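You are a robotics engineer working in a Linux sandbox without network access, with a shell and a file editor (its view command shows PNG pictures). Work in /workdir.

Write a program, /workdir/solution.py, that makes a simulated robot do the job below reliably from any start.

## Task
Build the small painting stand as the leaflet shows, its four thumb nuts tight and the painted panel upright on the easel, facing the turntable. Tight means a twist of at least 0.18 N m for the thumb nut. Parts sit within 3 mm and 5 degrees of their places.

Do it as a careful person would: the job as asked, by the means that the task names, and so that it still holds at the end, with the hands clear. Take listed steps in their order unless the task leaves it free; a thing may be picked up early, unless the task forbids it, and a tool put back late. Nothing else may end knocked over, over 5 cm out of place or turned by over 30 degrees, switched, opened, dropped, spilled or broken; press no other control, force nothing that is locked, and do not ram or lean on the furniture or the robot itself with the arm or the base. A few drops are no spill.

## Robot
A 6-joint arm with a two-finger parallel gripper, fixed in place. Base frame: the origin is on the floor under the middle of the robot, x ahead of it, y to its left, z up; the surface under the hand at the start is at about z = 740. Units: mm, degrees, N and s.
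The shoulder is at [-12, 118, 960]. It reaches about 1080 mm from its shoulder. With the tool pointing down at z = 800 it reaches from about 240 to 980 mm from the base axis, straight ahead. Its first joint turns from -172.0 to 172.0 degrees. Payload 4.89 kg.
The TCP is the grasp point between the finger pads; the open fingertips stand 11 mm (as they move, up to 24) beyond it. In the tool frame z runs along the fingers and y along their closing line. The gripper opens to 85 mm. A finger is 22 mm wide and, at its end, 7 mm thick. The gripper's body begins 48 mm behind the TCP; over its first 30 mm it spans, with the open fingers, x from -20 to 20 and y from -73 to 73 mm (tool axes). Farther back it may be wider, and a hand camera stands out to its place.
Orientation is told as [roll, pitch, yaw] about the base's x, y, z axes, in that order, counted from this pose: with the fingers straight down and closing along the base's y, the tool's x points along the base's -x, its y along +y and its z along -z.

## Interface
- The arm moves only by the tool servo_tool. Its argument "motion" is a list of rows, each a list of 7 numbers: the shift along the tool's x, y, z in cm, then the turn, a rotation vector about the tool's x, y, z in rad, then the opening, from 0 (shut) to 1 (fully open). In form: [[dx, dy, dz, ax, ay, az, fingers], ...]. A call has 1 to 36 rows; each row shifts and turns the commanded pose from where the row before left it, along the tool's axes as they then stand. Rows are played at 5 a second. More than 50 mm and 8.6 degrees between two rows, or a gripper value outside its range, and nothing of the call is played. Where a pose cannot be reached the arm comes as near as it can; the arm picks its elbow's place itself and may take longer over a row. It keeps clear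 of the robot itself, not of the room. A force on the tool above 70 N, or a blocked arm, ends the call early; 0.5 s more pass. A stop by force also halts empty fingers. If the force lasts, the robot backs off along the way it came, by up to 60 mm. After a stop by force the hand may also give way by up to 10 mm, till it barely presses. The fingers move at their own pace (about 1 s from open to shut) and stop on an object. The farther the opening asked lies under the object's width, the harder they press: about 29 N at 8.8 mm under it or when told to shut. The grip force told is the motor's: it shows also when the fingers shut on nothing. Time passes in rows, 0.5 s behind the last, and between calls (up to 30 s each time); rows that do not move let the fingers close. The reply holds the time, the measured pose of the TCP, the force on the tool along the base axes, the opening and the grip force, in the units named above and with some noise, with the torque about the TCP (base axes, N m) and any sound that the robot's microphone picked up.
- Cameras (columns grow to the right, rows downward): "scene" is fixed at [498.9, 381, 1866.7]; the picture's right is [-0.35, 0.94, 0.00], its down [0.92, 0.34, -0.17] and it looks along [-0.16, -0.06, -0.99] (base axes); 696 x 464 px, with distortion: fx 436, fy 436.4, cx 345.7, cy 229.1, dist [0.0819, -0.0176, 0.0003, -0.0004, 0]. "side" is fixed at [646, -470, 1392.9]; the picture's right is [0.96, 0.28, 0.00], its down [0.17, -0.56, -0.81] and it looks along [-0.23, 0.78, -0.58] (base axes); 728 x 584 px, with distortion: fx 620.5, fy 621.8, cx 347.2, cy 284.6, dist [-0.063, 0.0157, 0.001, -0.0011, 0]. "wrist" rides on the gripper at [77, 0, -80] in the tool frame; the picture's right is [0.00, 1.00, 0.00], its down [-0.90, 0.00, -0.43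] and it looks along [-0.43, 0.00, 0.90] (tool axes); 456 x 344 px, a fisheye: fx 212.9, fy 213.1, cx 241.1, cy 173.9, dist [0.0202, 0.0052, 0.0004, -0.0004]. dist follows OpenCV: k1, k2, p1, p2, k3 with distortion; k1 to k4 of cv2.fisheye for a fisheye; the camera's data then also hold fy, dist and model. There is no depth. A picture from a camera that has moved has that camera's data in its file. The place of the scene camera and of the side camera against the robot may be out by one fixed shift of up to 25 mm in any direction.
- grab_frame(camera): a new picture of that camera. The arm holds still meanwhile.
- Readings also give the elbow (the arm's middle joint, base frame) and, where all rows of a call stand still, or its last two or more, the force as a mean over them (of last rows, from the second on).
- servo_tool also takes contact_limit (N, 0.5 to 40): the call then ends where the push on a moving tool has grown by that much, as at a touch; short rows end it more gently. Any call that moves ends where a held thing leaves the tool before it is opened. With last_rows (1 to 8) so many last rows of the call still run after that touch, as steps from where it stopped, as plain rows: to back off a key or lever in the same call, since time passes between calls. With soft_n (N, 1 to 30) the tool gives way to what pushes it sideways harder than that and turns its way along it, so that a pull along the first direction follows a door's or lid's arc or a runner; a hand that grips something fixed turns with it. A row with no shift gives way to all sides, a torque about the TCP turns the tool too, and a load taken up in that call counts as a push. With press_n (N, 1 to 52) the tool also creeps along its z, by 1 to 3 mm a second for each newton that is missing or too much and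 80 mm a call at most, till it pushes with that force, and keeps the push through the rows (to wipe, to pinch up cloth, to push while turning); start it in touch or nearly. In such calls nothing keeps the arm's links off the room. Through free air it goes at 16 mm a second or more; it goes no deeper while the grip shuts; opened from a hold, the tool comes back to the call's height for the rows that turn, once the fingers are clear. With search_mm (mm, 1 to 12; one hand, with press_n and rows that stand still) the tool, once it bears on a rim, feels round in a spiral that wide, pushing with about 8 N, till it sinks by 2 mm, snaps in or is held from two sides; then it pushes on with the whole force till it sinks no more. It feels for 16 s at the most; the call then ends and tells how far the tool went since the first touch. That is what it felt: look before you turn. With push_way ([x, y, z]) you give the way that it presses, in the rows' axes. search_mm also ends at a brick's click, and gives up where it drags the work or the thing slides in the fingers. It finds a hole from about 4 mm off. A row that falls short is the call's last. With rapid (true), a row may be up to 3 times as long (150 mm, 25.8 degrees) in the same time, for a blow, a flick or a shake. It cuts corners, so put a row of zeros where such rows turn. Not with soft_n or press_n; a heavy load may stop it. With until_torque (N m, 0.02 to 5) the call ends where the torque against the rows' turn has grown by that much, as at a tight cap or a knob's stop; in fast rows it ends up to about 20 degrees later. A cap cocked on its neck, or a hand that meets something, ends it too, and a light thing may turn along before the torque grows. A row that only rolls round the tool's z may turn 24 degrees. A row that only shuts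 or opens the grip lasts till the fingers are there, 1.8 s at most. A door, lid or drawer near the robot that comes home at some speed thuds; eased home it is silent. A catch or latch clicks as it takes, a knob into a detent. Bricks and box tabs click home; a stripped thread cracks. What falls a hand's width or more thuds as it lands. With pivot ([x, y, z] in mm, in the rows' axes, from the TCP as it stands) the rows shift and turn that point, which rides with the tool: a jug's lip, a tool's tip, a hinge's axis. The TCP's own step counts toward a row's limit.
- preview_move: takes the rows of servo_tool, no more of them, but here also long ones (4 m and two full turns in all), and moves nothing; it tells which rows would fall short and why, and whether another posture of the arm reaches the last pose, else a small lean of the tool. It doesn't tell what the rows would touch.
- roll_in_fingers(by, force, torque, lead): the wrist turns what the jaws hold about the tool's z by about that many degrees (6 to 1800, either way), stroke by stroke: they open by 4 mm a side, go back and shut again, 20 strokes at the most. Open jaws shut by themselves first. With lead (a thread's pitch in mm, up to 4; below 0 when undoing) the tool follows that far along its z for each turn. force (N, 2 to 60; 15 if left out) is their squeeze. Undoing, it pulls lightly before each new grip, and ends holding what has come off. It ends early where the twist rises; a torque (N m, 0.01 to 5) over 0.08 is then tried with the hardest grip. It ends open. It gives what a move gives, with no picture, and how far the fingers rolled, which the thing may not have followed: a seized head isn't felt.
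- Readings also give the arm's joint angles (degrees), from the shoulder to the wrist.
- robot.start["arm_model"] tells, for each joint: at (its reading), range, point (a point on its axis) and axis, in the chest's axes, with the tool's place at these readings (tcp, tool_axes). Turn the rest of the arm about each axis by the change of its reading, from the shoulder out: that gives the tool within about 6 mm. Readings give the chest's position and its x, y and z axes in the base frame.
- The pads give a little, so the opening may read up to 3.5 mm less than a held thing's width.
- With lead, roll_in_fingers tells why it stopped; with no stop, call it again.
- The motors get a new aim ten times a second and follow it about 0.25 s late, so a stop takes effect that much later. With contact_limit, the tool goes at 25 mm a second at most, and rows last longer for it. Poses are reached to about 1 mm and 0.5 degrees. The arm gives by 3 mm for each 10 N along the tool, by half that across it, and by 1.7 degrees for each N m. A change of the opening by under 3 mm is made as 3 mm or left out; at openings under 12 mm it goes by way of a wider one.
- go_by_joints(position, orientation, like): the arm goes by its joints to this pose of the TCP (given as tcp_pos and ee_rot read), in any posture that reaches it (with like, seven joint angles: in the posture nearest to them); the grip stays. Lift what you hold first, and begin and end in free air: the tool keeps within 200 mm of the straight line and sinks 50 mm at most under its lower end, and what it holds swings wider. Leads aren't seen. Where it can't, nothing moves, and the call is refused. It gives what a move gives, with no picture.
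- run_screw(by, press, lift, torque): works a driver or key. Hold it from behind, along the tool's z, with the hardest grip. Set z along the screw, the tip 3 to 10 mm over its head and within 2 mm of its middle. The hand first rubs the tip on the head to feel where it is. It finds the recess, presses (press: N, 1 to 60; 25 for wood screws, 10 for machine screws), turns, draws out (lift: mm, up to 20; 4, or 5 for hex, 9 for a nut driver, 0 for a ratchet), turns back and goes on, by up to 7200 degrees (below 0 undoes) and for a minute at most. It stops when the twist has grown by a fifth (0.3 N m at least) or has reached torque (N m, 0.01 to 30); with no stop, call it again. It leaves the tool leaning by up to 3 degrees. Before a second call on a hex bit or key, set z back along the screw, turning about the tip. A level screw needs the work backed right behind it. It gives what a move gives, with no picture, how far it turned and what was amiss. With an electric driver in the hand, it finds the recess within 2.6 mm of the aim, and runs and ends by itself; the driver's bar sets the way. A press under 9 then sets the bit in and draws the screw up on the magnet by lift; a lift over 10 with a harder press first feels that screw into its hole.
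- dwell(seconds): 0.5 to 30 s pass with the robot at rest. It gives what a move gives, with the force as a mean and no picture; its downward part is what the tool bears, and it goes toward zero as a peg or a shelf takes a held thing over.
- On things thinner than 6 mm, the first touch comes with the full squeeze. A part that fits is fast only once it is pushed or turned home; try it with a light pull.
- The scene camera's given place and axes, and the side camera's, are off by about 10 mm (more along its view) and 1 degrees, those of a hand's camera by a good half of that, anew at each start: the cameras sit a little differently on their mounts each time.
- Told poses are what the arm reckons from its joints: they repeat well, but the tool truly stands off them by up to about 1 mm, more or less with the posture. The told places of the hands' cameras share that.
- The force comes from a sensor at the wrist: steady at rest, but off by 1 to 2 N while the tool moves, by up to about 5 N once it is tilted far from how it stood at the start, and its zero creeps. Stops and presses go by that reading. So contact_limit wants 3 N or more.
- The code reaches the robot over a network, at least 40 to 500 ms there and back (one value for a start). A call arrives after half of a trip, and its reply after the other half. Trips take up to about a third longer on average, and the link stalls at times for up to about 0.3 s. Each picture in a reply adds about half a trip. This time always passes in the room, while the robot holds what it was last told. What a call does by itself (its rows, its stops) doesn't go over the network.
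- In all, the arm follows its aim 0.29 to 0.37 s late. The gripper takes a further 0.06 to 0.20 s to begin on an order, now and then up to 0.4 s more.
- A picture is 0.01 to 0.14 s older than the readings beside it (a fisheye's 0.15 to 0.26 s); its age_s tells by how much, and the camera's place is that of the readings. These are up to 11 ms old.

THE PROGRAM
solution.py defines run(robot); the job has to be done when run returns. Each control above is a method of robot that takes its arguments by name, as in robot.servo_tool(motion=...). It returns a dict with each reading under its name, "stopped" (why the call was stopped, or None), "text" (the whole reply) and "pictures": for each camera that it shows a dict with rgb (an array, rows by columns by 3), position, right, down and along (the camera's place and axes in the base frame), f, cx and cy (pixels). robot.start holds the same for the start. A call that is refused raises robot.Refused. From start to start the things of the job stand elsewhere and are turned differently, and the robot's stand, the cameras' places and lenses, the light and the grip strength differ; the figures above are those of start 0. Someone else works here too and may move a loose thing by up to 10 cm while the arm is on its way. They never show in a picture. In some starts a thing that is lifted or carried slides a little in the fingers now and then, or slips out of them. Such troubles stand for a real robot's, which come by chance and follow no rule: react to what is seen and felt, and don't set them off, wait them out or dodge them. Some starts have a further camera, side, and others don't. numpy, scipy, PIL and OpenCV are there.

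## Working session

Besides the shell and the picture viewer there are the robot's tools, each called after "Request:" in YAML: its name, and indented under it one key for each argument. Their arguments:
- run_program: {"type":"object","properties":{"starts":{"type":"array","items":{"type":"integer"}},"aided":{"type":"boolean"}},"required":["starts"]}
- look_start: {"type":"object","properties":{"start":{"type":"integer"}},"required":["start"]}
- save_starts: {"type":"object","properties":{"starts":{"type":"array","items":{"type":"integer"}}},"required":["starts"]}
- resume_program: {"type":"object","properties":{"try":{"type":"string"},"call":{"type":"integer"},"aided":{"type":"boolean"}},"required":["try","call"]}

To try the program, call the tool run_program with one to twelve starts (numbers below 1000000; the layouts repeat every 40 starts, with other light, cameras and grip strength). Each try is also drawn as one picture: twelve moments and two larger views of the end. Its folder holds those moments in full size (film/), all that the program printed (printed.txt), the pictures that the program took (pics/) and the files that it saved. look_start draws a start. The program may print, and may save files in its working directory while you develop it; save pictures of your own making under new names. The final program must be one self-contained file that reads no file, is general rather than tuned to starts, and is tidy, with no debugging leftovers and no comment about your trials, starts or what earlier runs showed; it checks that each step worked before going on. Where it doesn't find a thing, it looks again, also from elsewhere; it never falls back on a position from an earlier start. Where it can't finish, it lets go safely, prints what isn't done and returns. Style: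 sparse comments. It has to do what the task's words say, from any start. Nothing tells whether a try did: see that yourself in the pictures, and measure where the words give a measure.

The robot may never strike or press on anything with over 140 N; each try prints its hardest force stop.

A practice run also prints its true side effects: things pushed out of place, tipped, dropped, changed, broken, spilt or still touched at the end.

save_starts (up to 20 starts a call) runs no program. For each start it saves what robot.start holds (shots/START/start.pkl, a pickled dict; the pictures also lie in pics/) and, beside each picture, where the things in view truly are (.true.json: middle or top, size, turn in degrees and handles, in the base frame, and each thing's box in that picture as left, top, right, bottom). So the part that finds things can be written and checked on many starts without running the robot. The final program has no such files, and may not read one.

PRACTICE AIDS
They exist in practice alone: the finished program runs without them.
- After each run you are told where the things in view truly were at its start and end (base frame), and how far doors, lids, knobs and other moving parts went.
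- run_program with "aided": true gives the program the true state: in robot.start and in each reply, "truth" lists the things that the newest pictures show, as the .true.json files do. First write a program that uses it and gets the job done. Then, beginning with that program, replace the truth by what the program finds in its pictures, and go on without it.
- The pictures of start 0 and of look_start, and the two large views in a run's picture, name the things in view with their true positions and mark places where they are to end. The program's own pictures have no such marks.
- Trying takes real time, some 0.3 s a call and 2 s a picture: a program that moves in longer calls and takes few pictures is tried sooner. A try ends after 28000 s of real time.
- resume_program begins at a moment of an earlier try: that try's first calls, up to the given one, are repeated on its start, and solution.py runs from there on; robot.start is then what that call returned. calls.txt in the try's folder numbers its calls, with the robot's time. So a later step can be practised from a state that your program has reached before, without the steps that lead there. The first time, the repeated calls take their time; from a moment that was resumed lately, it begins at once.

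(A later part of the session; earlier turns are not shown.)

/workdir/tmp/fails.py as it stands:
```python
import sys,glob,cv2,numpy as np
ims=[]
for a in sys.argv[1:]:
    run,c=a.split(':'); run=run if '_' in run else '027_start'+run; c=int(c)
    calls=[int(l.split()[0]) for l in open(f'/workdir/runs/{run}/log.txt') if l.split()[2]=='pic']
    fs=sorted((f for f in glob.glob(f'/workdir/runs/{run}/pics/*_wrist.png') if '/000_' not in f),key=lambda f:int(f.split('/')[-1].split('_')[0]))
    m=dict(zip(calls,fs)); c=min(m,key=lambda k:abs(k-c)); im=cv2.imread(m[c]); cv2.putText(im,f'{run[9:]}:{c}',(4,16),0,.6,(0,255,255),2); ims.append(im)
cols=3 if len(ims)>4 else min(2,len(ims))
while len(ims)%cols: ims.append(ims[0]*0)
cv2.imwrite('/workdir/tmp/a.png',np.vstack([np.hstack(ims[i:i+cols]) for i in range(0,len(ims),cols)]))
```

View /workdir/runs/031_start71/film.png

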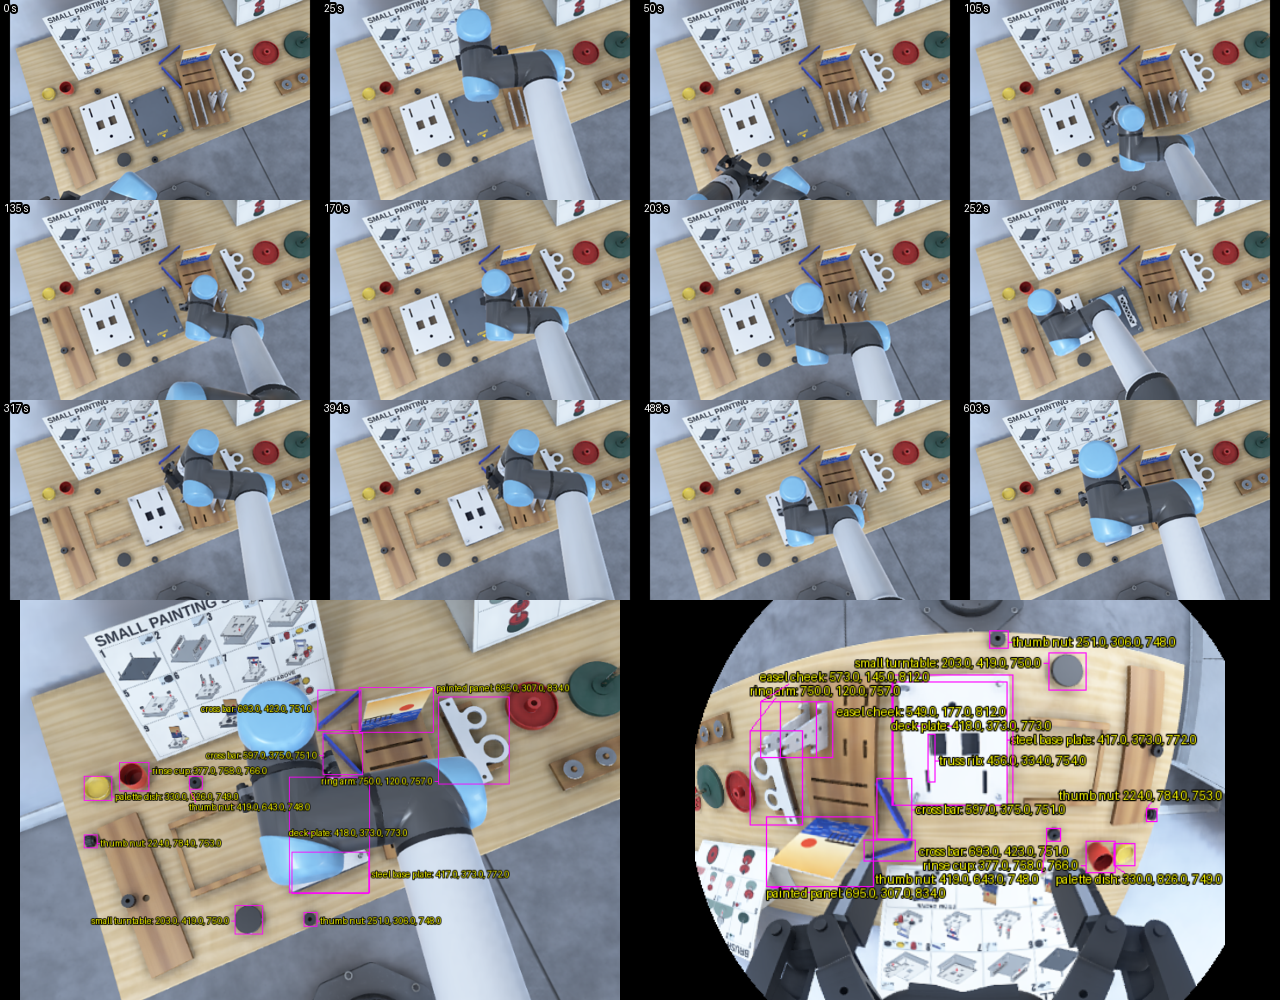

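```bash
cd /workdir && cat tmp/pics.py; grep ' pic ' runs/031_start71/log.txt | sed -n '/^ 5[0-9]/,/^11[0-9]/p'; sed -n 50,102p runs/031_start71/calls.txt | cut -c1-200
```

```text
import sys,glob,cv2,numpy as np
run=sys.argv[1]; want=[int(a) for a in sys.argv[2:]]
calls=[int(l.split()[0]) for l in open(f'/workdir/runs/{run}/log.txt') if l.split()[2]=='pic']
fs=sorted((f for f in glob.glob(f'/workdir/runs/{run}/pics/*_wrist.png') if '/000_' not in f),key=lambda f:int(f.split('/')[-1].split('_')[0]))
m=dict(zip(calls,fs)); ims=[]
for c in want:
    c=min(m,key=lambda k:abs(k-c)); im=cv2.imread(m[c]); cv2.putText(im,str(c),(4,16),0,.6,(0,255,255),2); ims.append(im)
cols=min(3,len(ims)) if len(ims)!=4 else 2
while len(ims)%cols: ims.append(ims[0]*0)
cv2.imwrite('/workdir/tmp/a.png',np.vstack([np.hstack(ims[i:i+cols]) for i in range(0,len(ims),cols)]))
 52   146 pic [ 467.7 324.6 809.7 179.9 0.2 -134.4]
 57   156 pic [ 467.6 324.8 844.6 179.9 0.1 -134.4]
 61   164 pic [ 499.3 194.1 889.4 -179.9 2.4 -149.9]
 63   170 pic [ 494.1 252.5 880.1 -179.9 16.7 120.1]
 66   178 pic [ 497.1 188.8 851. -179.8 0. -144.1]
 75   195 pic [ 340.5 395.7 814.1 -180. -0.8 -134.4]
 80   203 pic [ 390.8 328.4 949.8 -179.9 2.5 -120.1]
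 82   208 pic [ 497.2 327.5 932. -179.8 16.4 -30.1]
 84   215 pic [ 346.1 401.7 808.9 179.9 -0.2 -134.8]
 94   232 pic [ 345.8 401.5 855.1 -179.9 0.8 -134.9]
 98   239 pic [ 283. 500.3 930.4 -180. 2.7 -120. ]
100   244 pic [ 388.8 499.3 912.4 -179.9 16.5 -29.9]
103   252 pic [ 310.3 546.9 833.7 -179.9 0. -136. ]
112   269 pic [ 418.9 375.3 842.4 -179.9 -0.4 -134.9]
50 143.1 s servo_tool
51 146.3 s servo_tool
52 146.7 s grab_frame
53 149.2 s servo_tool
54 152.2 s servo_tool
55 153.8 s servo_tool
56 155.7 s servo_tool
57 156.1 s grab_frame
58 158.9 s go_by_joints
59 161.3 s servo_tool
60 163.6 s servo_tool
61 164.1 s grab_frame
62 169.7 s servo_tool
63 170.1 s grab_frame
64 173.3 s servo_tool
65 177.5 s servo_tool
66 178.0 s grab_frame
67 180.6 s servo_tool
68 182.7 s servo_tool
69 184.6 s servo_tool
70 186.6 s servo_tool
71 188.1 s servo_tool
72 189.6 s servo_tool
73 190.9 s servo_tool
74 194.7 s servo_tool
75 195.2 s grab_frame
76 197.0 s servo_tool
77 199.1 s servo_tool
78 200.5 s go_by_joints
79 202.9 s servo_tool
80 203.3 s grab_frame
81 207.7 s servo_tool
82 208.2 s grab_frame
83 214.6 s servo_tool
84 215.0 s grab_frame
85 217.3 s servo_tool
86 219.6 s servo_tool
87 221.1 s servo_tool
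88 222.9 s servo_tool
89 224.4 s servo_tool
90 226.3 s servo_tool
91 227.9 s servo_tool
92 230.0 s servo_tool
93 231.9 s servo_tool
94 232.4 s grab_frame
95 234.2 s go_by_joints
96 236.6 s servo_tool
97 238.9 s servo_tool
98 239.3 s grab_frame
99 243.8 s servo_tool
100 244.3 s grab_frame
101 248.0 s servo_tool
102 252.4 s servo_tool
```

```bash
cd /workdir && python3 tmp/pics.py 031_start71 57 66 75 80 82 84 94 98 100
```

```text
(no output)
```

View /workdir/tmp/a.png

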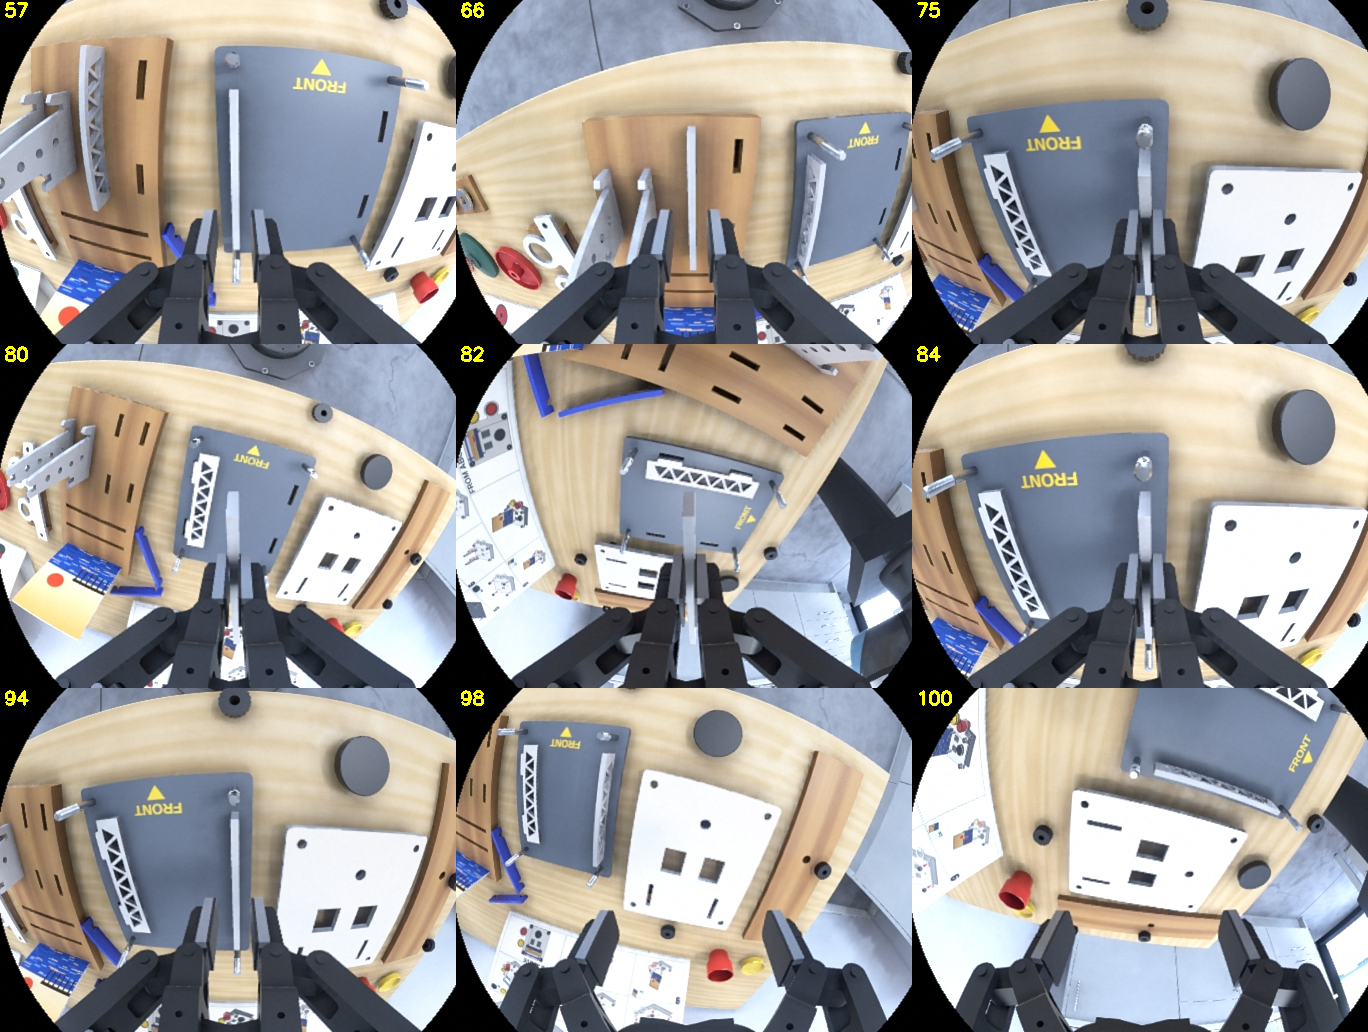

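```bash
cd /workdir && grep -E ' (cup|dish|turntable) <' runs/031_start72/log.txt | cut -c1-200 | head -20; awk '/STEP 13/,0' runs/031_start72/log.txt | cut -c1-220 | head -70
```

```text
 32    56 turntable <[230.7 720.8 744.4 -2.9 -0. -0.1] d[ 1.7 -1.8 -8. -2.9 -0. -0.1] e0.99 c0.67 s0.83 n372>
 32    56 cup <[220.1 538.4 737.4 -0.5 2.4 0.1] d[-0.3 0.5 -3.2 -0.5 2.4 0.1] e0.64 c0.62 s0.47 n475>
 32    56 dish <[279.4 770.4 753.4 -2.3 -0.1 -0.1] d[-2.1 -4.8 1. -2.3 -0.1 -0.1] e0.65 c0.61 s0.63 n356>
554  1262 inspect cup <[222.5 539. 740.5 0. -0. 0.7] d[ 1.2 0.8 -0.1 0. -0. -0. ] e0.50 c0.44 s0.47 n239>
556  1269 inspect cup <[222.1 538.9 740.4 0. -0. -0. ] d[ 0.5 -0.1 -0.1 0. -0. -0. ] e0.53 c0.49 s0.51 n374>
558  1277 inspect cup <[222.1 538.9 740.5 0. -0. 0.1] d[ 0.4 -0.1 -0.1 0. -0. -0. ] e0.55 c0.52 s0.54 n509>
560  1290 inspect cup <[222.1 539.1 740.4 0. -0. -0.6] d[ 0.4 0.5 -0.2 0. -0. -0. ] e0.56 c0.49 s0.52 n511>
578  1326 candidate cup <[219.9 538.9 738.2 -0.6 3.2 0.1] d[-13.9 4.8 -2.4 -0.6 3.2 0.1] e0.75 c0.62 s0.56 n496>
582  1338 inspect cup <[222.1 538.6 740.4 0. 0. -0. ] d[-0.3 -0.4 -0.2 0. 0. -0. ] e0.60 c0.57 s0.58 n264>
584  1346 inspect cup <[222.1 538.8 740.3 0. 0. -0.2] d[-0.2 -0.2 -0.3 0. 0. -0. ] e0.58 c0.54 s0.56 n400>
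586  1359 inspect cup <[222.2 538.8 740.2 0. -0. -0. ] d[-0. -0.2 -0.4 0. -0. -0. ] e0.62 c0.51 s0.56 n539>
588  1369 inspect cup <[222.2 538.8 740.2 0. -0. 0. ] d[ 0. -0.2 -0.4 0. -0. -0. ] e0.62 c0.51 s0.56 n539>
605  1398 candidate cup <[222.7 540. 737.8 1.7 -1.2 0.1] d[-0.6 -2.6 -2.9 1.7 -1.2 0.1] e0.64 c0.70 s0.54 n501>
609  1411 inspect cup <[221.6 539. 740.5 0. -0. -0.3] d[-0.4 0.6 -0.1 0. -0. -0. ] e0.54 c0.51 s0.53 n263>
611  1424 inspect cup <[221.8 538.9 740.3 -0. -0. -0.3] d[-0.1 0.3 -0.3 -0. -0. -0. ] e0.52 c0.46 s0.49 n401>
613  1434 inspect cup <[221.8 538.9 740.3 -0. -0. 0.1] d[-0.1 0.5 -0.3 -0. -0. -0. ] e0.51 c0.49 s0.50 n540>
615  1445 inspect cup <[222.1 538.9 740.2 -0. -0. -0. ] d[ 0.2 0.2 -0.4 -0. -0. -0. ] e0.56 c0.48 s0.52 n503>
631  1474 candidate cup <[222. 536.3 795.7 177.5 -2. 0.4] d[-2.4 13.3 3.2 -2.5 -2. 0.4] e0.42 c0.55 s0.45 n398>
635  1491 inspect cup <[222.6 539.3 740.4 -0. 0. -0. ] d[ 0.6 0.4 -0.2 -0. 0. -0. ] e0.64 c0.42 s0.53 n260>
637  1499 inspect cup <[222.3 539.3 740.4 -0. -0. 0.1] d[ 0.4 0.5 -0.2 -0. -0. -0. ] e0.56 c0.48 s0.52 n398>
549  1248 STEP 13 cup cpu 128.25
552  1254 pic [234.3 531.3 851.8 180. -11.6 150.1]
554  1262 pic [245.7 552.6 848.4 180. 16.5 30.1]
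554  1262 inspect cup <[222.5 539. 740.5 0. -0. 0.7] d[ 1.2 0.8 -0.1 0. -0. -0. ] e0.50 c0.44 s0.47 n239>
556  1269 pic [ 236.3 514.6 851.7 -179.7 16.6 -59.6]
556  1269 inspect cup <[222.1 538.9 740.4 0. -0. -0. ] d[ 0.5 -0.1 -0.1 0. -0. -0. ] e0.53 c0.49 s0.51 n374>
558  1277 pic [ 208.3 514.8 851.8 -179.9 16.6 -119.7]
558  1277 inspect cup <[222.1 538.9 740.5 0. -0. 0.1] d[ 0.4 -0.1 -0.1 0. -0. -0. ] e0.55 c0.52 s0.54 n509>
560  1290 pic [ 222. 566.3 851.7 -179.9 16.2 90.3]
560  1290 inspect cup <[222.1 539.1 740.4 0. -0. -0.6] d[ 0.4 0.5 -0.2 0. -0. -0. ] e0.56 c0.49 s0.52 n511>
563  1307 pic [ -20.9 639.4 1042.5 180. -0.1 1.9]
565  1310 pic [ 122.3 627.9 1042.6 180. 0.2 -10.9]
568  1313 pic [ 259.7 584.8 1040.5 179.8 0.1 -24. ]
570  1316 pic [ 383.1 512.9 1040.4 179.8 -0.1 -36.5]
572  1318 pic [ 487.2 414.8 1040.6 179.9 0. -49.5]
574  1321 pic [ 567.6 296.3 1040.3 180. -0.2 -62.5]
576  1323 pic [ 619.6 162.6 1040.8 -179.9 0.1 -75.2]
578  1326 pic [ 640.5 20.5 1040.9 179.8 0.1 -88. ]
578  1326 candidate cup <[219.9 538.9 738.2 -0.6 3.2 0.1] d[-13.9 4.8 -2.4 -0.6 3.2 0.1] e0.75 c0.62 s0.56 n496>
580  1334 pic [ 221.4 531. 851.6 -179.9 2.4 -89.8]
582  1338 pic [ 193.6 538.2 847.7 -180. 16.5 -179.7]
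582  1338 inspect cup <[222.1 538.6 740.4 0. 0. -0. ] d[-0.3 -0.4 -0.2 0. 0. -0. ] e0.60 c0.57 s0.58 n264>
584  1346 pic [ 222.7 565.2 849.4 -179.9 16.5 90.3]
584  1346 inspect cup <[222.1 538.8 740.3 0. 0. -0.2] d[-0.2 -0.2 -0.3 0. 0. -0. ] e0.58 c0.54 s0.56 n400>
586  1359 pic [250.1 538.1 849.4 180. 16.4 0.1]
586  1359 inspect cup <[222.2 538.8 740.2 0. -0. -0. ] d[-0. -0.2 -0.4 0. -0. -0. ] e0.62 c0.51 s0.56 n539>
588  1369 pic [210.2 530.3 853.9 179.9 -11.7 29.9]
588  1369 inspect cup <[222.2 538.8 740.2 0. -0. 0. ] d[ 0. -0.2 -0.4 0. -0. -0. ] e0.62 c0.51 s0.56 n539>
590  1380 pic [ -18.3 558.3 1021. -179.8 0.1 -88.1]
592  1383 pic [ 107.2 548.5 1020.6 179.9 0.1 -101. ]
594  1385 pic [ 226.2 510.4 1020.8 -179.9 -0.1 -113.8]
596  1387 pic [ 334.3 447. 1020.5 179.9 -0.1 -126.6]
598  1390 pic [ 425.7 361.2 1021. -180. 0. -139.8]
600  1392 pic [ 495.8 257.6 1020.6 180. 0.2 -152.5]
602  1394 pic [ 540.4 140.5 1020.6 -180. -0.2 -165.4]
605  1398 pic [ 560.1 17.9 1020.5 -180. 0.2 -178. ]
605  1398 candidate cup <[222.7 540. 737.8 1.7 -1.2 0.1] d[-0.6 -2.6 -2.9 1.7 -1.2 0.1] e0.64 c0.70 s0.54 n501>
607  1406 pic [ 215. 539. 850.8 -180. 2.5 -179.8]
609  1411 pic [222.1 567.7 847. 180. 16.6 89.9]
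609  1411 inspect cup <[221.6 539. 740.5 0. -0. -0.3] d[-0.4 0.6 -0.1 0. -0. -0. ] e0.54 c0.51 s0.53 n263>
611  1424 pic [ 249.1 539.2 849.5 -179.9 16.6 -0.2]
611  1424 inspect cup <[221.8 538.9 740.3 -0. -0. -0.3] d[-0.1 0.3 -0.3 -0. -0. -0. ] e0.52 c0.46 s0.49 n401>
613  1434 pic [221.2 511.4 849.8 179.9 16.5 -90. ]
613  1434 inspect cup <[221.8 538.9 740.3 -0. -0. 0.1] d[-0.1 0.5 -0.3 -0. -0. -0. ] e0.51 c0.49 s0.50 n540>
615  1445 pic [ 214.1 552.1 852.7 -179.8 -11.6 -60.2]
615  1445 inspect cup <[222.1 538.9 740.2 -0. -0. -0. ] d[ 0.2 0.2 -0.4 -0. -0. -0. ] e0.56 c0.48 s0.52 n503>
617  1456 pic [ -23.3 720.2 1020.4 179.8 0. -178.1]
619  1458 pic [ 137.7 707.3 1020.2 -179.9 0.2 169.1]
621  1461 pic [ 291.7 658.7 1020.7 180. -0.2 155.9]
623  1463 pic [ 430.5 577. 1021. 180. -0.1 143. ]
625  1466 pic [ 548.6 466.9 1020.8 180. 0.1 130.2]
627  1468 pic [ 638.1 333.2 1020.9 -180. -0.1 117.4]
629  1471 pic [ 696.7 182.3 1020.7 179.7 0.1 104.6]
631  1474 pic [ 719.1 22.8 1020.4 -179.9 0.1 91.6]
631  1474 candidate cup <[222. 536.3 795.7 177.5 -2. 0.4] d[-2.4 13.3 3.2 -2.5 -2. 0.4] e0.42 c0.55 s0.45 n398>
633  1482 pic [223.2 541.8 857.8 179.8 2.4 89.8]
635  1491 pic [250.6 534.6 853.9 179.8 16.4 -0.1]
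635  1491 inspect cup <[222.6 539.3 740.4 -0. 0. -0. ] d[ 0.6 0.4 -0.2 -0. 0. -0. ] e0.64 c0.42 s0.53 n260>
637  1499 pic [ 223. 510.9 850.4 -180. 16.8 -90.1]
637  1499 inspect cup <[222.3 539.3 740.4 -0. -0. 0.1] d[ 0.4 0.5 -0.2 -0. -0. -0. ] e0.56 c0.48 s0.52 n398>
639  1508 pic [194.4 538.6 850.1 179.9 16.5 179.8]
639  1508 inspect cup <[222.2 539.1 740.3 -0. 0. 0.1] d[ 0.1 0.4 -0.3 -0. 0. -0. ] e0.55 c0.50 s0.53 n536>
641  1518 pic [ 234.8 546.2 853.8 179.9 -11.4 -150.1]
641  1518 inspect cup <[222.1 539. 740.4 0. 0. -0. ] d[-0.5 0.4 -0.2 0. 0. -0. ] e0.50 c0.55 s0.53 n501>
641  1518 TROUBLE Lost('it is not to be found')
```

```bash
cd /workdir && awk '/STEP 3/,0' runs/031_start79/log.txt | grep -v ' pic ' | cut -c1-230 | head -70
```

```text
146   315 STEP 3 ring cpu 73.46
152   327 inspect ring <[683.9 237.7 761.6 -0. 0. -41.5] d[-0. -0. 0. -0. 0. -0.] e0.98 c0.86 s0.92 n708>
155   336 pick <[683.9 238.4 761.8 0. -0. -41.3] d[ 0.1 0.7 0.2 0. -0. 0.2] e0.97 c0.85 s0.91 n326> 3.61 [ 42.7 3.8 4.9 -180. 0. -175.7] [ 718.4 212.3 766.5 -180. -0. 142.8] False [459.5 623.8 792.6 -0. -0. 128. ]
160   344 grip 49.70 21.50 [-0.2 -0.5 0.5] [-0.5 -0.4 0.3 -0.1 -0.2 0. ]
164   355 hold <[459.8 624. 829.7 0.3 -0.2 127.7] d[-1.2 -0.1 -0. 0. 0. 0.1] e0.67 c0.57 s0.62 n257> <[459.8 624. 829.7 0.3 -0.1 127.7] d[-1.1 -0.1 0.1 0. 0.1 0.1] e0.67 c0.57 s0.62 n257> [ 1.1 0.1 0.1 -0. 0.1 -0.1]
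164   355 stand deck <[502.6 568.8 786.6 0. 0. 128. ] d[-0.3 -0.5 0. -0. 0. 0.1] e0.89 c0.93 s0.91 n183>
165   357 entry False 22.68 [-0.4 0.4 22.8 0.2 0.2 0.1] [ 0. -0.3 -0.6]
166   362 down True -0.02 [-0.3 -0.3 0.2 0.2 0.3 0.1] [ 0.1 -0.2 0.8] [ 0. 0. -0.]
169   364 stand deck <[503. 569.1 786.1 0. -0. 127.9] d[ 0.2 0.1 -0.4 0. 0. -0.1] e0.76 c0.89 s0.83 n212>
169   364 check ring <[460.2 623.4 792.4 0.3 -0.2 128.2] d[ 0.6 -0.3 -0.1 -0. 0.4 0.2] e0.81 c0.76 s0.78 n312> [-0.3 -0.2 0.2 0.2 0.3 0.2]
169   364 STEP 4 nut cpu 77.63
175   375 inspect nut <[202.2 529.1 741.2 0. 0. -0. ] d[-0.1 0. 0.1 0. 0. -0. ] e1.00 c0.45 s0.73 n210>
178   384 pick <[202.2 528.8 741.1 -0. 0. 165. ] d[ 0. -0.3 -0.2 0. -0. -0. ] e0.95 c0.42 s0.68 n108> 0.35 [ 0. 0. 28.3 180. 0. 90. ] [ 202.2 529.1 769.5 180. -0. -105. ] False [388.5 568.3 798.6 -0. -0. 143. ]
183   393 grip 25.60 22.10 [-0.1 -0.1 0.3] [ 0. -0.2 -0.3 -0. -0.1 0.1]
187   398 hold <[389.5 568.6 824.4 -0.2 -0.2 142.9] d[-0.9 -0.2 0. -0. -0. 0. ] e0.92 c0.43 s0.67 n37> <[390.4 569.8 821.8 -0.2 -0.2 142.9] d[-2.4 -0.2 -1.3 -0. -0. -0. ] e0.92 c0.42 s0.67 n37> [-0.2 -2.4 -2.7 -0. -0. 0. ]
187   398 stand deck <[502.9 569.1 786.3 -0. -0. 127.8] d[ 0.1 0. -0.2 0. -0. -0.1] e0.69 c0.67 s0.68 n229>
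188   400 entry False 10.79 [-0.7 -0.3 10.8 -0.3 -0.2 -0. ] [-0.1 -0.3 0.2]
189   402 down True 3.89 [-0.4 -0.6 3.9 -0.5 -0.2 -0. ] [ 0.2 -0.2 0.3] [ 0. 0.1 -0. ]
190   404 push {}  3.39 [-0.5 -0.4 3.4 -0.2 -0.2 -0. ] [-1.9 -2.6 13.2]
193   407 stand deck <[503.1 568.7 786.3 -0. -0. 127.8] d[ 0.1 -0.4 -0.2 0. -0. -0.1] e0.70 c0.78 s0.74 n256>
193   407 check nut <[390.7 570. 798.5 0.3 0.1 127.9] d[ 2.1 1.8 -0. -0.2 0.2 -0. ] e0.12 c0.01 s0.06 n104> [-0.2 -0.5 3.4 -0.2 -0.2 15. ]
197   414 check nut <[389.9 570.4 798.9 0.2 0.1 127.9] d[ 1.2 2.2 0.4 -0.2 0.1 -0. ] e0.11 c0.04 s0.07 n208> [-0.2 -0.5 3.4 -0.2 -0.2 15. ]
199   423 check nut <[386.5 567.5 797.9 0.2 0. 127.9] d[-2.1 -0.7 -0.7 -0.1 0.1 0. ] e0.12 c0.02 s0.07 n307> [-0.2 -0.5 3.4 -0.2 -0.2 15. ]
199   423 TROUBLE Trouble('it does not sit in its place')
206   444 inspect nut <[ 77.6 595.2 741.2 -0. -0. 0.1] d[-0.1 -0. 0.1 -0. -0. -0. ] e1.00 c0.45 s0.73 n204>
206   444 TROUBLE Trouble('there is no room to grip the nut')
212   487 inspect nut <[239.6 829.5 752.9 0. 0. -0. ] d[ 0. -0. -0. 0. 0. -0.] e1.00 c0.46 s0.73 n204>
212   487 drag [ 239.6 829.5 792.5 -180. 0. 180. ] [31.8 31.8 0. ]
216   527 touch [ 238.6 829.3 792. -180. 0. -179.9] [-0.2 -0.1 0.7]
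218   531 dragged [ 271. 860.8 792.5 -179.9 -0.2 -179.9] [-2. -2. 5.5] 
225   541 inspect nut <[262.6 852.6 753. 0. -0. -0. ] d[-0.1 0.1 0.2 0. -0. -0. ] e0.96 c0.46 s0.71 n211>
225   541 TROUBLE Trouble('there is no room to grip the nut')
231   583 inspect nut <[235.6 934. 741.2 0. 0. -0.1] d[ 0.1 0. 0.1 0. 0. -0. ] e0.84 c0.60 s0.72 n197>
231   583 TROUBLE Trouble('there is no room to grip the nut')
237   629 inspect nut <[375.6 538.1 757.2 180. -0. 0. ] d[ 0.1 -0.1 0.1 -0. -0. 0. ] e0.71 c0.47 s0.55 n249>
241   638 inspect nut <[375.9 538. 757.3 180. -0. 0. ] d[ 0.3 0.1 0.2 -0. -0. 0. ] e0.81 c0.30 s0.51 n270>
243   646 inspect nut <[ 376. 538.1 757.3 -180. -0. 0.1] d[ 0.1 0.1 0.1 0. -0. 0. ] e0.74 c0.36 s0.51 n418>
246   660 pick <[375.8 538.2 757.2 180. 0. 131.9] d[-0.2 0. -0.1 0. -0. 0. ] e0.82 c0.18 s0.50 n121> 11.00 [ 0. -11.7 -10.2 0. -30. -90. ] [ 367.3 530.3 767.5 180. 30. -138.1] False [608.3 77.9 754.1 -90. 0. 90. ]
251   669 grip 25.60 21.60 [ 0.3 -1.6 0.5] [-0.3 0.2 -0.7 0.1 -0.1 0.1]
255   677 hold <[608.8 77.8 773.7 -90.2 0.1 90.1] d[-0.8 -0. 0. -0. -0. 0. ] e0.91 c0.37 s0.64 n55> <[607.9 77.8 772.2 -90.2 0.1 90.1] d[ 1.8 -0. -0.5 -0. -0. 0. ] e0.91 c0.41 s0.66 n57> [-0. 2.2 0.5 -0. 0. 0. ]
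256   679 entry False 4.60 [-0.3 -4.6 -0.8 -0.2 0. 0. ] [-0.1 4.3 1.2]
257   681 down True -1.30 [ 0.4 1.3 -0.2 0.1 0. 0. ] [0.2 4.1 2.1] [-0.4 -0.2 0.5]
265   696 inspect nut <[607.7 78.5 754.2 90. 0. -89.6] d[-0. 0.1 0.1 -0. 0. -0.1] e0.92 c0.41 s0.64 n245>
268   708 pick <[607.9 78.8 753.9 -90. -0. 90.4] d[ 0.2 0.3 -0.3 -0. 0. -0. ] e0.92 c0.45 s0.68 n106> 7.93 [ 0. -15.9 23.4 180. -50. 90. ] [ 584.3 78.3 770.1 180. 40. -179.6] False [140.3 557.9 741.2 0. 0. 165. ]
273   717 grip 25.60 21.50 [-0.7 -3. -0.7] [ 0.3 0. -0.3 -0. 0.2 -0.2]
277   726 hold <[140.2 557.6 759.8 0.1 -0. 165. ] d[-0.7 -0.1 -0. 0. 0.1 -0. ] e0.95 c0.61 s0.78 n45> <[140.3 557.6 759.8 0.1 -0. 165. ] d[-0.7 -0.1 -0. -0. 0.1 -0. ] e0.95 c0.61 s0.78 n45> [-0.1 -0.4 -0.5 0.1 -0. 0. ]
278   728 entry False 3.99 [ 0.1 -0. 4. -0.1 -0. -0.1] [-2.5 0. -0.7]
279   730 down True -0.91 [ 0.4 -0.3 -0.9 0. -0. -0.1] [-2.6 -0.4 -0.1] [-0.1 -0.2 0.3]
287   744 inspect nut <[140.1 557.2 741.1 -0. 0. 164.9] d[-0. -0. -0. 0. -0. -0.] e0.93 c0.50 s0.72 n215>
290   753 pick <[140.1 557.3 740.9 -0. 0. 164.9] d[-0. 0. -0.2 0. -0. -0. ] e0.97 c0.39 s0.68 n108> 0.40 [ 0. 0. 28.3 180. 0. 90. ] [ 140.1 557.2 769.4 -180. 0. -105.1] False [388.7 568.2 798.6 -0. -0. 142.9]
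295   761 grip 25.60 22.00 [ 0. -0.6 -0.1] [ 0.4 0.4 -0.1 -0.2 -0.2 -0.2]
299   766 hold <[389. 568.7 824.8 0.1 -0.1 143. ] d[-1.1 -0.1 0. -0. -0. 0. ] e0.80 c0.36 s0.58 n37> <[390. 570. 821.8 0.1 -0.1 143. ] d[-2.7 -0.2 -1. -0. -0. 0. ] e0.83 c0.36 s0.59 n37> [-0.2 -2.7 -3. -0. -0. -0. ]
299   766 stand deck <[502.6 569. 786.5 -0. -0. 127.9] d[-0.4 0.1 -0.1 0. 0. 0. ] e0.70 c0.69 s0.70 n227>
300   768 entry False 11.39 [-0.1 0.7 11.4 0.1 -0.1 -0. ] [ 0.1 -0.1 -0.1]
301   771 down True 3.49 [-0. 0.3 3.5 -0. -0.1 -0. ] [ 0. -0.2 0.5] [0.1 0. 0. ]
302   773 push {}  3.29 [-0.1 -0.1 3.3 -0.1 -0.1 -0. ] [-2.1 -2.6 11.1]
305   776 stand deck <[502.5 569.1 787. -0. -0. 127.9] d[-0.3 0.2 0.4 0. -0. -0. ] e0.74 c0.73 s0.74 n258>
305   776 check nut <[389.7 566.9 798.6 -0.1 -0. 127.9] d[ 1.4 -1.4 -0. 0.1 -0. -0. ] e0.12 c0.00 s0.06 n103> [-0.2 -0.2 3.3 -0.1 -0.1 15. ]
309   783 check nut <[388.4 566. 799.5 -0. -0.1 127.9] d[ 0.1 -2.4 0.9 0.1 0. -0. ] e0.10 c0.03 s0.07 n206> [-0.2 -0.2 3.3 -0.1 -0.1 15. ]
311   792 check nut <[387.2 567.2 798.2 0.1 -0.1 127.9] d[-1.1 -1.1 -0.4 0. 0.1 -0. ] e0.10 c0.05 s0.07 n307> [-0.2 -0.2 3.3 -0.1 -0.1 15. ]
311   792 TROUBLE Trouble('it does not sit in its place')
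```

```bash
cd /workdir && python3 tmp/fails.py 031_start72:554 031_start72:558 031_start72:586 031_start79:169 031_start79:187 031_start79:193 031_start79:197 031_start79:199 031_start79:305 && awk '/STEP 3/{exit} {print}' runs/031_start79/log.txt | grep -v ' pic ' | cut -c1-230 | tail -52
```

```text
 26    43 cheek <[540.6 242.6 759.3 0.1 0. -42.9] d[ 0.5 0.1 -0. 0.1 -0. 0.3] e0.63 c0.50 s0.56 n745>
 26    43 cheek <[569.7 214.9 759.4 -0. 0.1 -42.9] d[ 0.5 -0.2 0. 0.1 0.1 0.3] e0.73 c0.60 s0.67 n743>
 26    43 panel <[661.3 401.2 746.1 2.7 -0. -43.2] d[-3.3 -3.5 -0. 2. -1.8 -0.1] e0.76 c0.19 s0.47 n685>
 26    43 turntable <[188.8 801.9 744.2 0.9 0.7 -0. ] d[ 1.2 -3.7 -8.7 0.9 0.7 -0. ] e0.99 c0.73 s0.86 n206>
 26    43 cup <[350. 802.9 738.7 2.7 -1.7 -0.1] d[ -1. -13.8 -2.5 2.7 -1.7 -0.1] e0.69 c0.70 s0.57 n500>
 26    43 dish <[311.9 510.1 739.4 -0.9 0.1 0.1] d[-0.9 -0.2 -1.8 -0.9 0.1 0.1] e0.57 c0.79 s0.64 n356>
 26    43 bar <[568.3 457.5 741.6 0.2 0.1 47. ] d[0.5 2.1 0.4 0. 0.2 0.5] e0.96 c0.57 s0.77 n542>
 26    43 bar <[386.1 355.7 741.4 0.4 -0.3 37.8] d[-1.7 0.2 0.3 0.5 -0. 2.9] e0.94 c0.31 s0.62 n545>
 26    43 nut <[201.4 528.7 740.4 0. 0.1 -0. ] d[-1.3 0.8 -0.8 0. 0.1 -0. ] e0.94 c0.61 s0.78 n442>
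 26    43 nut <[ 77.3 594.9 740.5 -0.3 -1.4 0.1] d[-0.7 -0.5 -0.7 -0.3 -1.4 0.1] e0.95 c0.56 s0.76 n442>
 26    43 nut <[239.3 828.9 751.7 -1.6 -0.2 -0.1] d[-1. -6.3 -1.2 -1.6 -0.2 -0.1] e0.92 c0.48 s0.70 n413>
 26    43 nut <[ 235.3 934.3 758.7 -179.5 -0.3 -0. ] d[ 0.1 1.4 1.5 0.5 -0.3 -0. ] e0.86 c0.53 s0.66 n412>
 32    86 fix [ 2.4 8.2 -10.3 -0.4 -0.8 -0. ] [501.7 568.1 752.2 0. -0. 128. ]
 32    86 fix [ 1.5 8.3 -10.9 -0.4 -0.7 0. ] [502. 568.5 752.6 -0. -0. 128. ]
 32    86 STEP 0 rib cpu 47.43
 37   105 inspect rib <[478.1 292.5 758.7 -0. 0. -43.1] d[ 0.1 -0.3 -0.1 -0. 0. 0. ] e0.80 c0.71 s0.75 n171>
 40   119 pick <[478.9 293.3 758.7 -0. 0. -43.1] d[ 0.8 0.7 0. -0. 0. -0. ] e1.00 c0.88 s0.94 n57> 0.08 [ 0. 0. 34.2 180. 0. -90. ] [ 478.1 292.5 793. 180. -0. -133.1] False [458.9 623.7 752.6 0. 0. -52. ]
 45   127 grip 6.10 20.90 [ 0.9 -0.9 0.3] [ 0. 1.1 1.2 0. -0. 0.1]
 47   129 TROUBLE Slipped('it slipped out of the fingers')
 55   142 inspect rib <[477.2 293.5 759.1 -0. 0. -43.2] d[ 0. -0.1 -0. -0. 0. 0. ] e0.87 c0.84 s0.85 n244>
 59   150 inspect rib <[477.5 293.3 759.1 -0. -0. -43.3] d[-0.1 0.1 0. -0. -0. 0. ] e0.87 c0.81 s0.84 n244>
 62   155 pick <[477.9 293.8 759.1 -0. -0. -43.2] d[ 0.5 0.5 0. -0. -0. 0.1] e1.00 c0.92 s0.96 n119> 0.08 [ 0. 0. 34.2 180. 0. -90. ] [ 477.5 293.3 793.3 -180. -0. -133.3] False [458.9 623.7 752.6 0. 0. -52. ]
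 67   163 grip 6.10 20.60 [ 0.5 -0.6 0.3] [ 0.5 0.1 -0.5 0.1 0.1 -0.1]
 71   169 stand base <[502.7 569.1 752.7 -0. -0. 128. ] d[ 0.7 0.7 0.1 0. -0. 0. ] e0.93 c0.77 s0.85 n245>
 72   171 entry False 9.26 [-0.7 -0.4 9.3 -0. 0.3 -0.1] [-0.3 -0.4 0. ]
 73   174 down True -0.64 [-0.1 -0. -0.6 0.1 0.2 -0. ] [ 0.5 -0.1 0.6] [0. 0. 0.1]
 76   177 stand base <[502.7 568.7 752.8 -0. -0. 128. ] d[ 0. -0.4 0.2 0. -0. -0. ] e0.95 c0.73 s0.84 n304>
 76   177 check rib <[460.1 624.2 752.6 0.8 0.6 127.9] d[ 0.5 0.3 0.1 -1. 0.3 -0.1] e1.00 c0.52 s0.76 n121> [ 0.3 -0.1 -0.6 0.1 0.2 -180. ]
 76   177 STEP 1 rib cpu 62.13
 82   190 inspect rib <[507.8 266.1 759.7 -0. -0. -43.2] d[-0.1 0.1 -0.1 -0. 0. 0.1] e0.83 c0.80 s0.81 n244>
 85   197 pick <[507.8 266.2 759.7 0. 0. 136.8] d[-0. 0.1 0. -0. -0. 0. ] e0.99 c0.93 s0.96 n83> 2.32 [ 0. 45. 34.2 180. 0. 90. ] [ 477. 233.3 793.9 -180. -0. -133.2] False [545.8 513.7 752.6 -0. -0. 128. ]
 90   205 grip 6.10 20.50 [-0.2 -0.4 0.6] [ 0.5 -0.2 -0.4 -0.1 -0. -0. ]
 94   212 stand base <[502.4 568.5 752.5 -0. 0. 127.9] d[-0.3 -0.4 -0.1 0. -0. -0.1] e0.76 c0.70 s0.73 n134>
 95   214 entry False 9.53 [-0.2 0.2 9.4 0.2 -0.1 0.2] [ 0. -0.4 0.1]
 96   217 down True 0.33 [-0.2 -0. 0.3 0. -0.1 0.2] [0.3 0.4 1. ] [ 0.1 -0.1 0. ]
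 99   220 stand base <[502.4 568.5 752.7 -0. 0. 128. ] d[-0.2 -0.2 0.1 0. -0. 0.1] e0.80 c0.64 s0.72 n147>
 99   220 check rib <[545.6 513. 752.7 0.1 0.6 128. ] d[ 0. -0.3 0.2 -0.5 -0.2 -0. ] e0.93 c0.51 s0.72 n84> [-0.2 -0.1 0.3 0. -0.1 0.1]
 99   220 STEP 2 deck cpu 66.64
105   230 inspect deck <[260.1 665.7 763. 0. -0. -45. ] d[ 0. -0. 0.1 -0. -0. 0. ] e0.97 c0.81 s0.89 n1088>
108   238 pick <[260. 665.8 763.6 -0. -0. -45. ] d[-0.1 0.1 0.6 -0. 0. 0. ] e1.00 c0.83 s0.91 n390> 0.42 [ 0. 2. 11.9 180. 0. 90. ] [261.5 667.1 775. 180. -0. 45. ] False [502.5 568.6 786.6 -0. -0. 128. ]
113   246 grip 24.10 22.20 [ 0.4 -0.2 0.2] [ 0.1 0.1 -0.2 0.2 0.1 -0.1]
116   250 TROUBLE Slipped('it slipped out of the fingers')
124   268 inspect deck <[258.9 669.4 763.9 -0. -0. -45.7] d[-0. -0.1 -0.1 -0. -0. -0. ] e0.93 c0.83 s0.88 n1087>
128   274 inspect deck <[258.8 669.2 763.7 0. -0. -45.7] d[-0. 0. 0. -0. -0. 0.] e0.96 c0.80 s0.88 n1106>
131   284 pick <[258.9 669.6 763.7 -0. -0.1 -45.6] d[ 0.1 0.4 0. -0.1 -0. 0. ] e1.00 c0.89 s0.95 n389> 0.42 [ 0. 2. 11.9 180. 0. 90. ] [260.2 670.6 775.7 180. -0. 44.3] False [502.5 568.6 786.6 -0. -0. 128. ]
136   292 grip 24.10 21.60 [0.5 0.1 0.5] [ 0.2 -0. -0.1 -0.1 0.1 0.1]
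140   302 hold <[502.6 569.2 832.5 -0.2 -0.1 128. ] d[-1.3 -0.1 0. -0. -0.1 0.1] e0.60 c0.63 s0.61 n307> <[502.6 569.2 832.3 -0.1 -0.1 128. ] d[-1.3 -0.1 0.2 -0. -0. 0.1] e0.59 c0.62 s0.61 n307> [-0.1 -1.3 -0.2 -0. -0. -0.1]
140   302 stand base <[502. 569.2 752.5 -0. -0. 128. ] d[-0.5 0.6 -0. 0. 0. 0. ] e0.84 c0.06 s0.45 n15>
141   304 entry False 30.56 [ 0. -0.2 30.6 -0.2 -0.1 -0. ] [-0.5 -0.5 -3.4]
142   309 down True 5.66 [ 0.3 -0.3 5.7 -0.7 -0. -0. ] [-0.2 -0.5 -2. ] [ 0.1 -0.1 0. ]
143   311 push {}  5.66 [ 0.2 -0.8 5.7 -0.6 0.1 -0. ] [-0.9 -0.5 9.4]
146   315 check deck <[502.9 569.3 786.6 0. -0.3 127.9] d[ 0.4 0.7 0. 0.2 0.2 -0.1] e0.88 c0.87 s0.88 n376> [ 0.2 -0.8 5.7 -0.6 0.1 -0. ]
```

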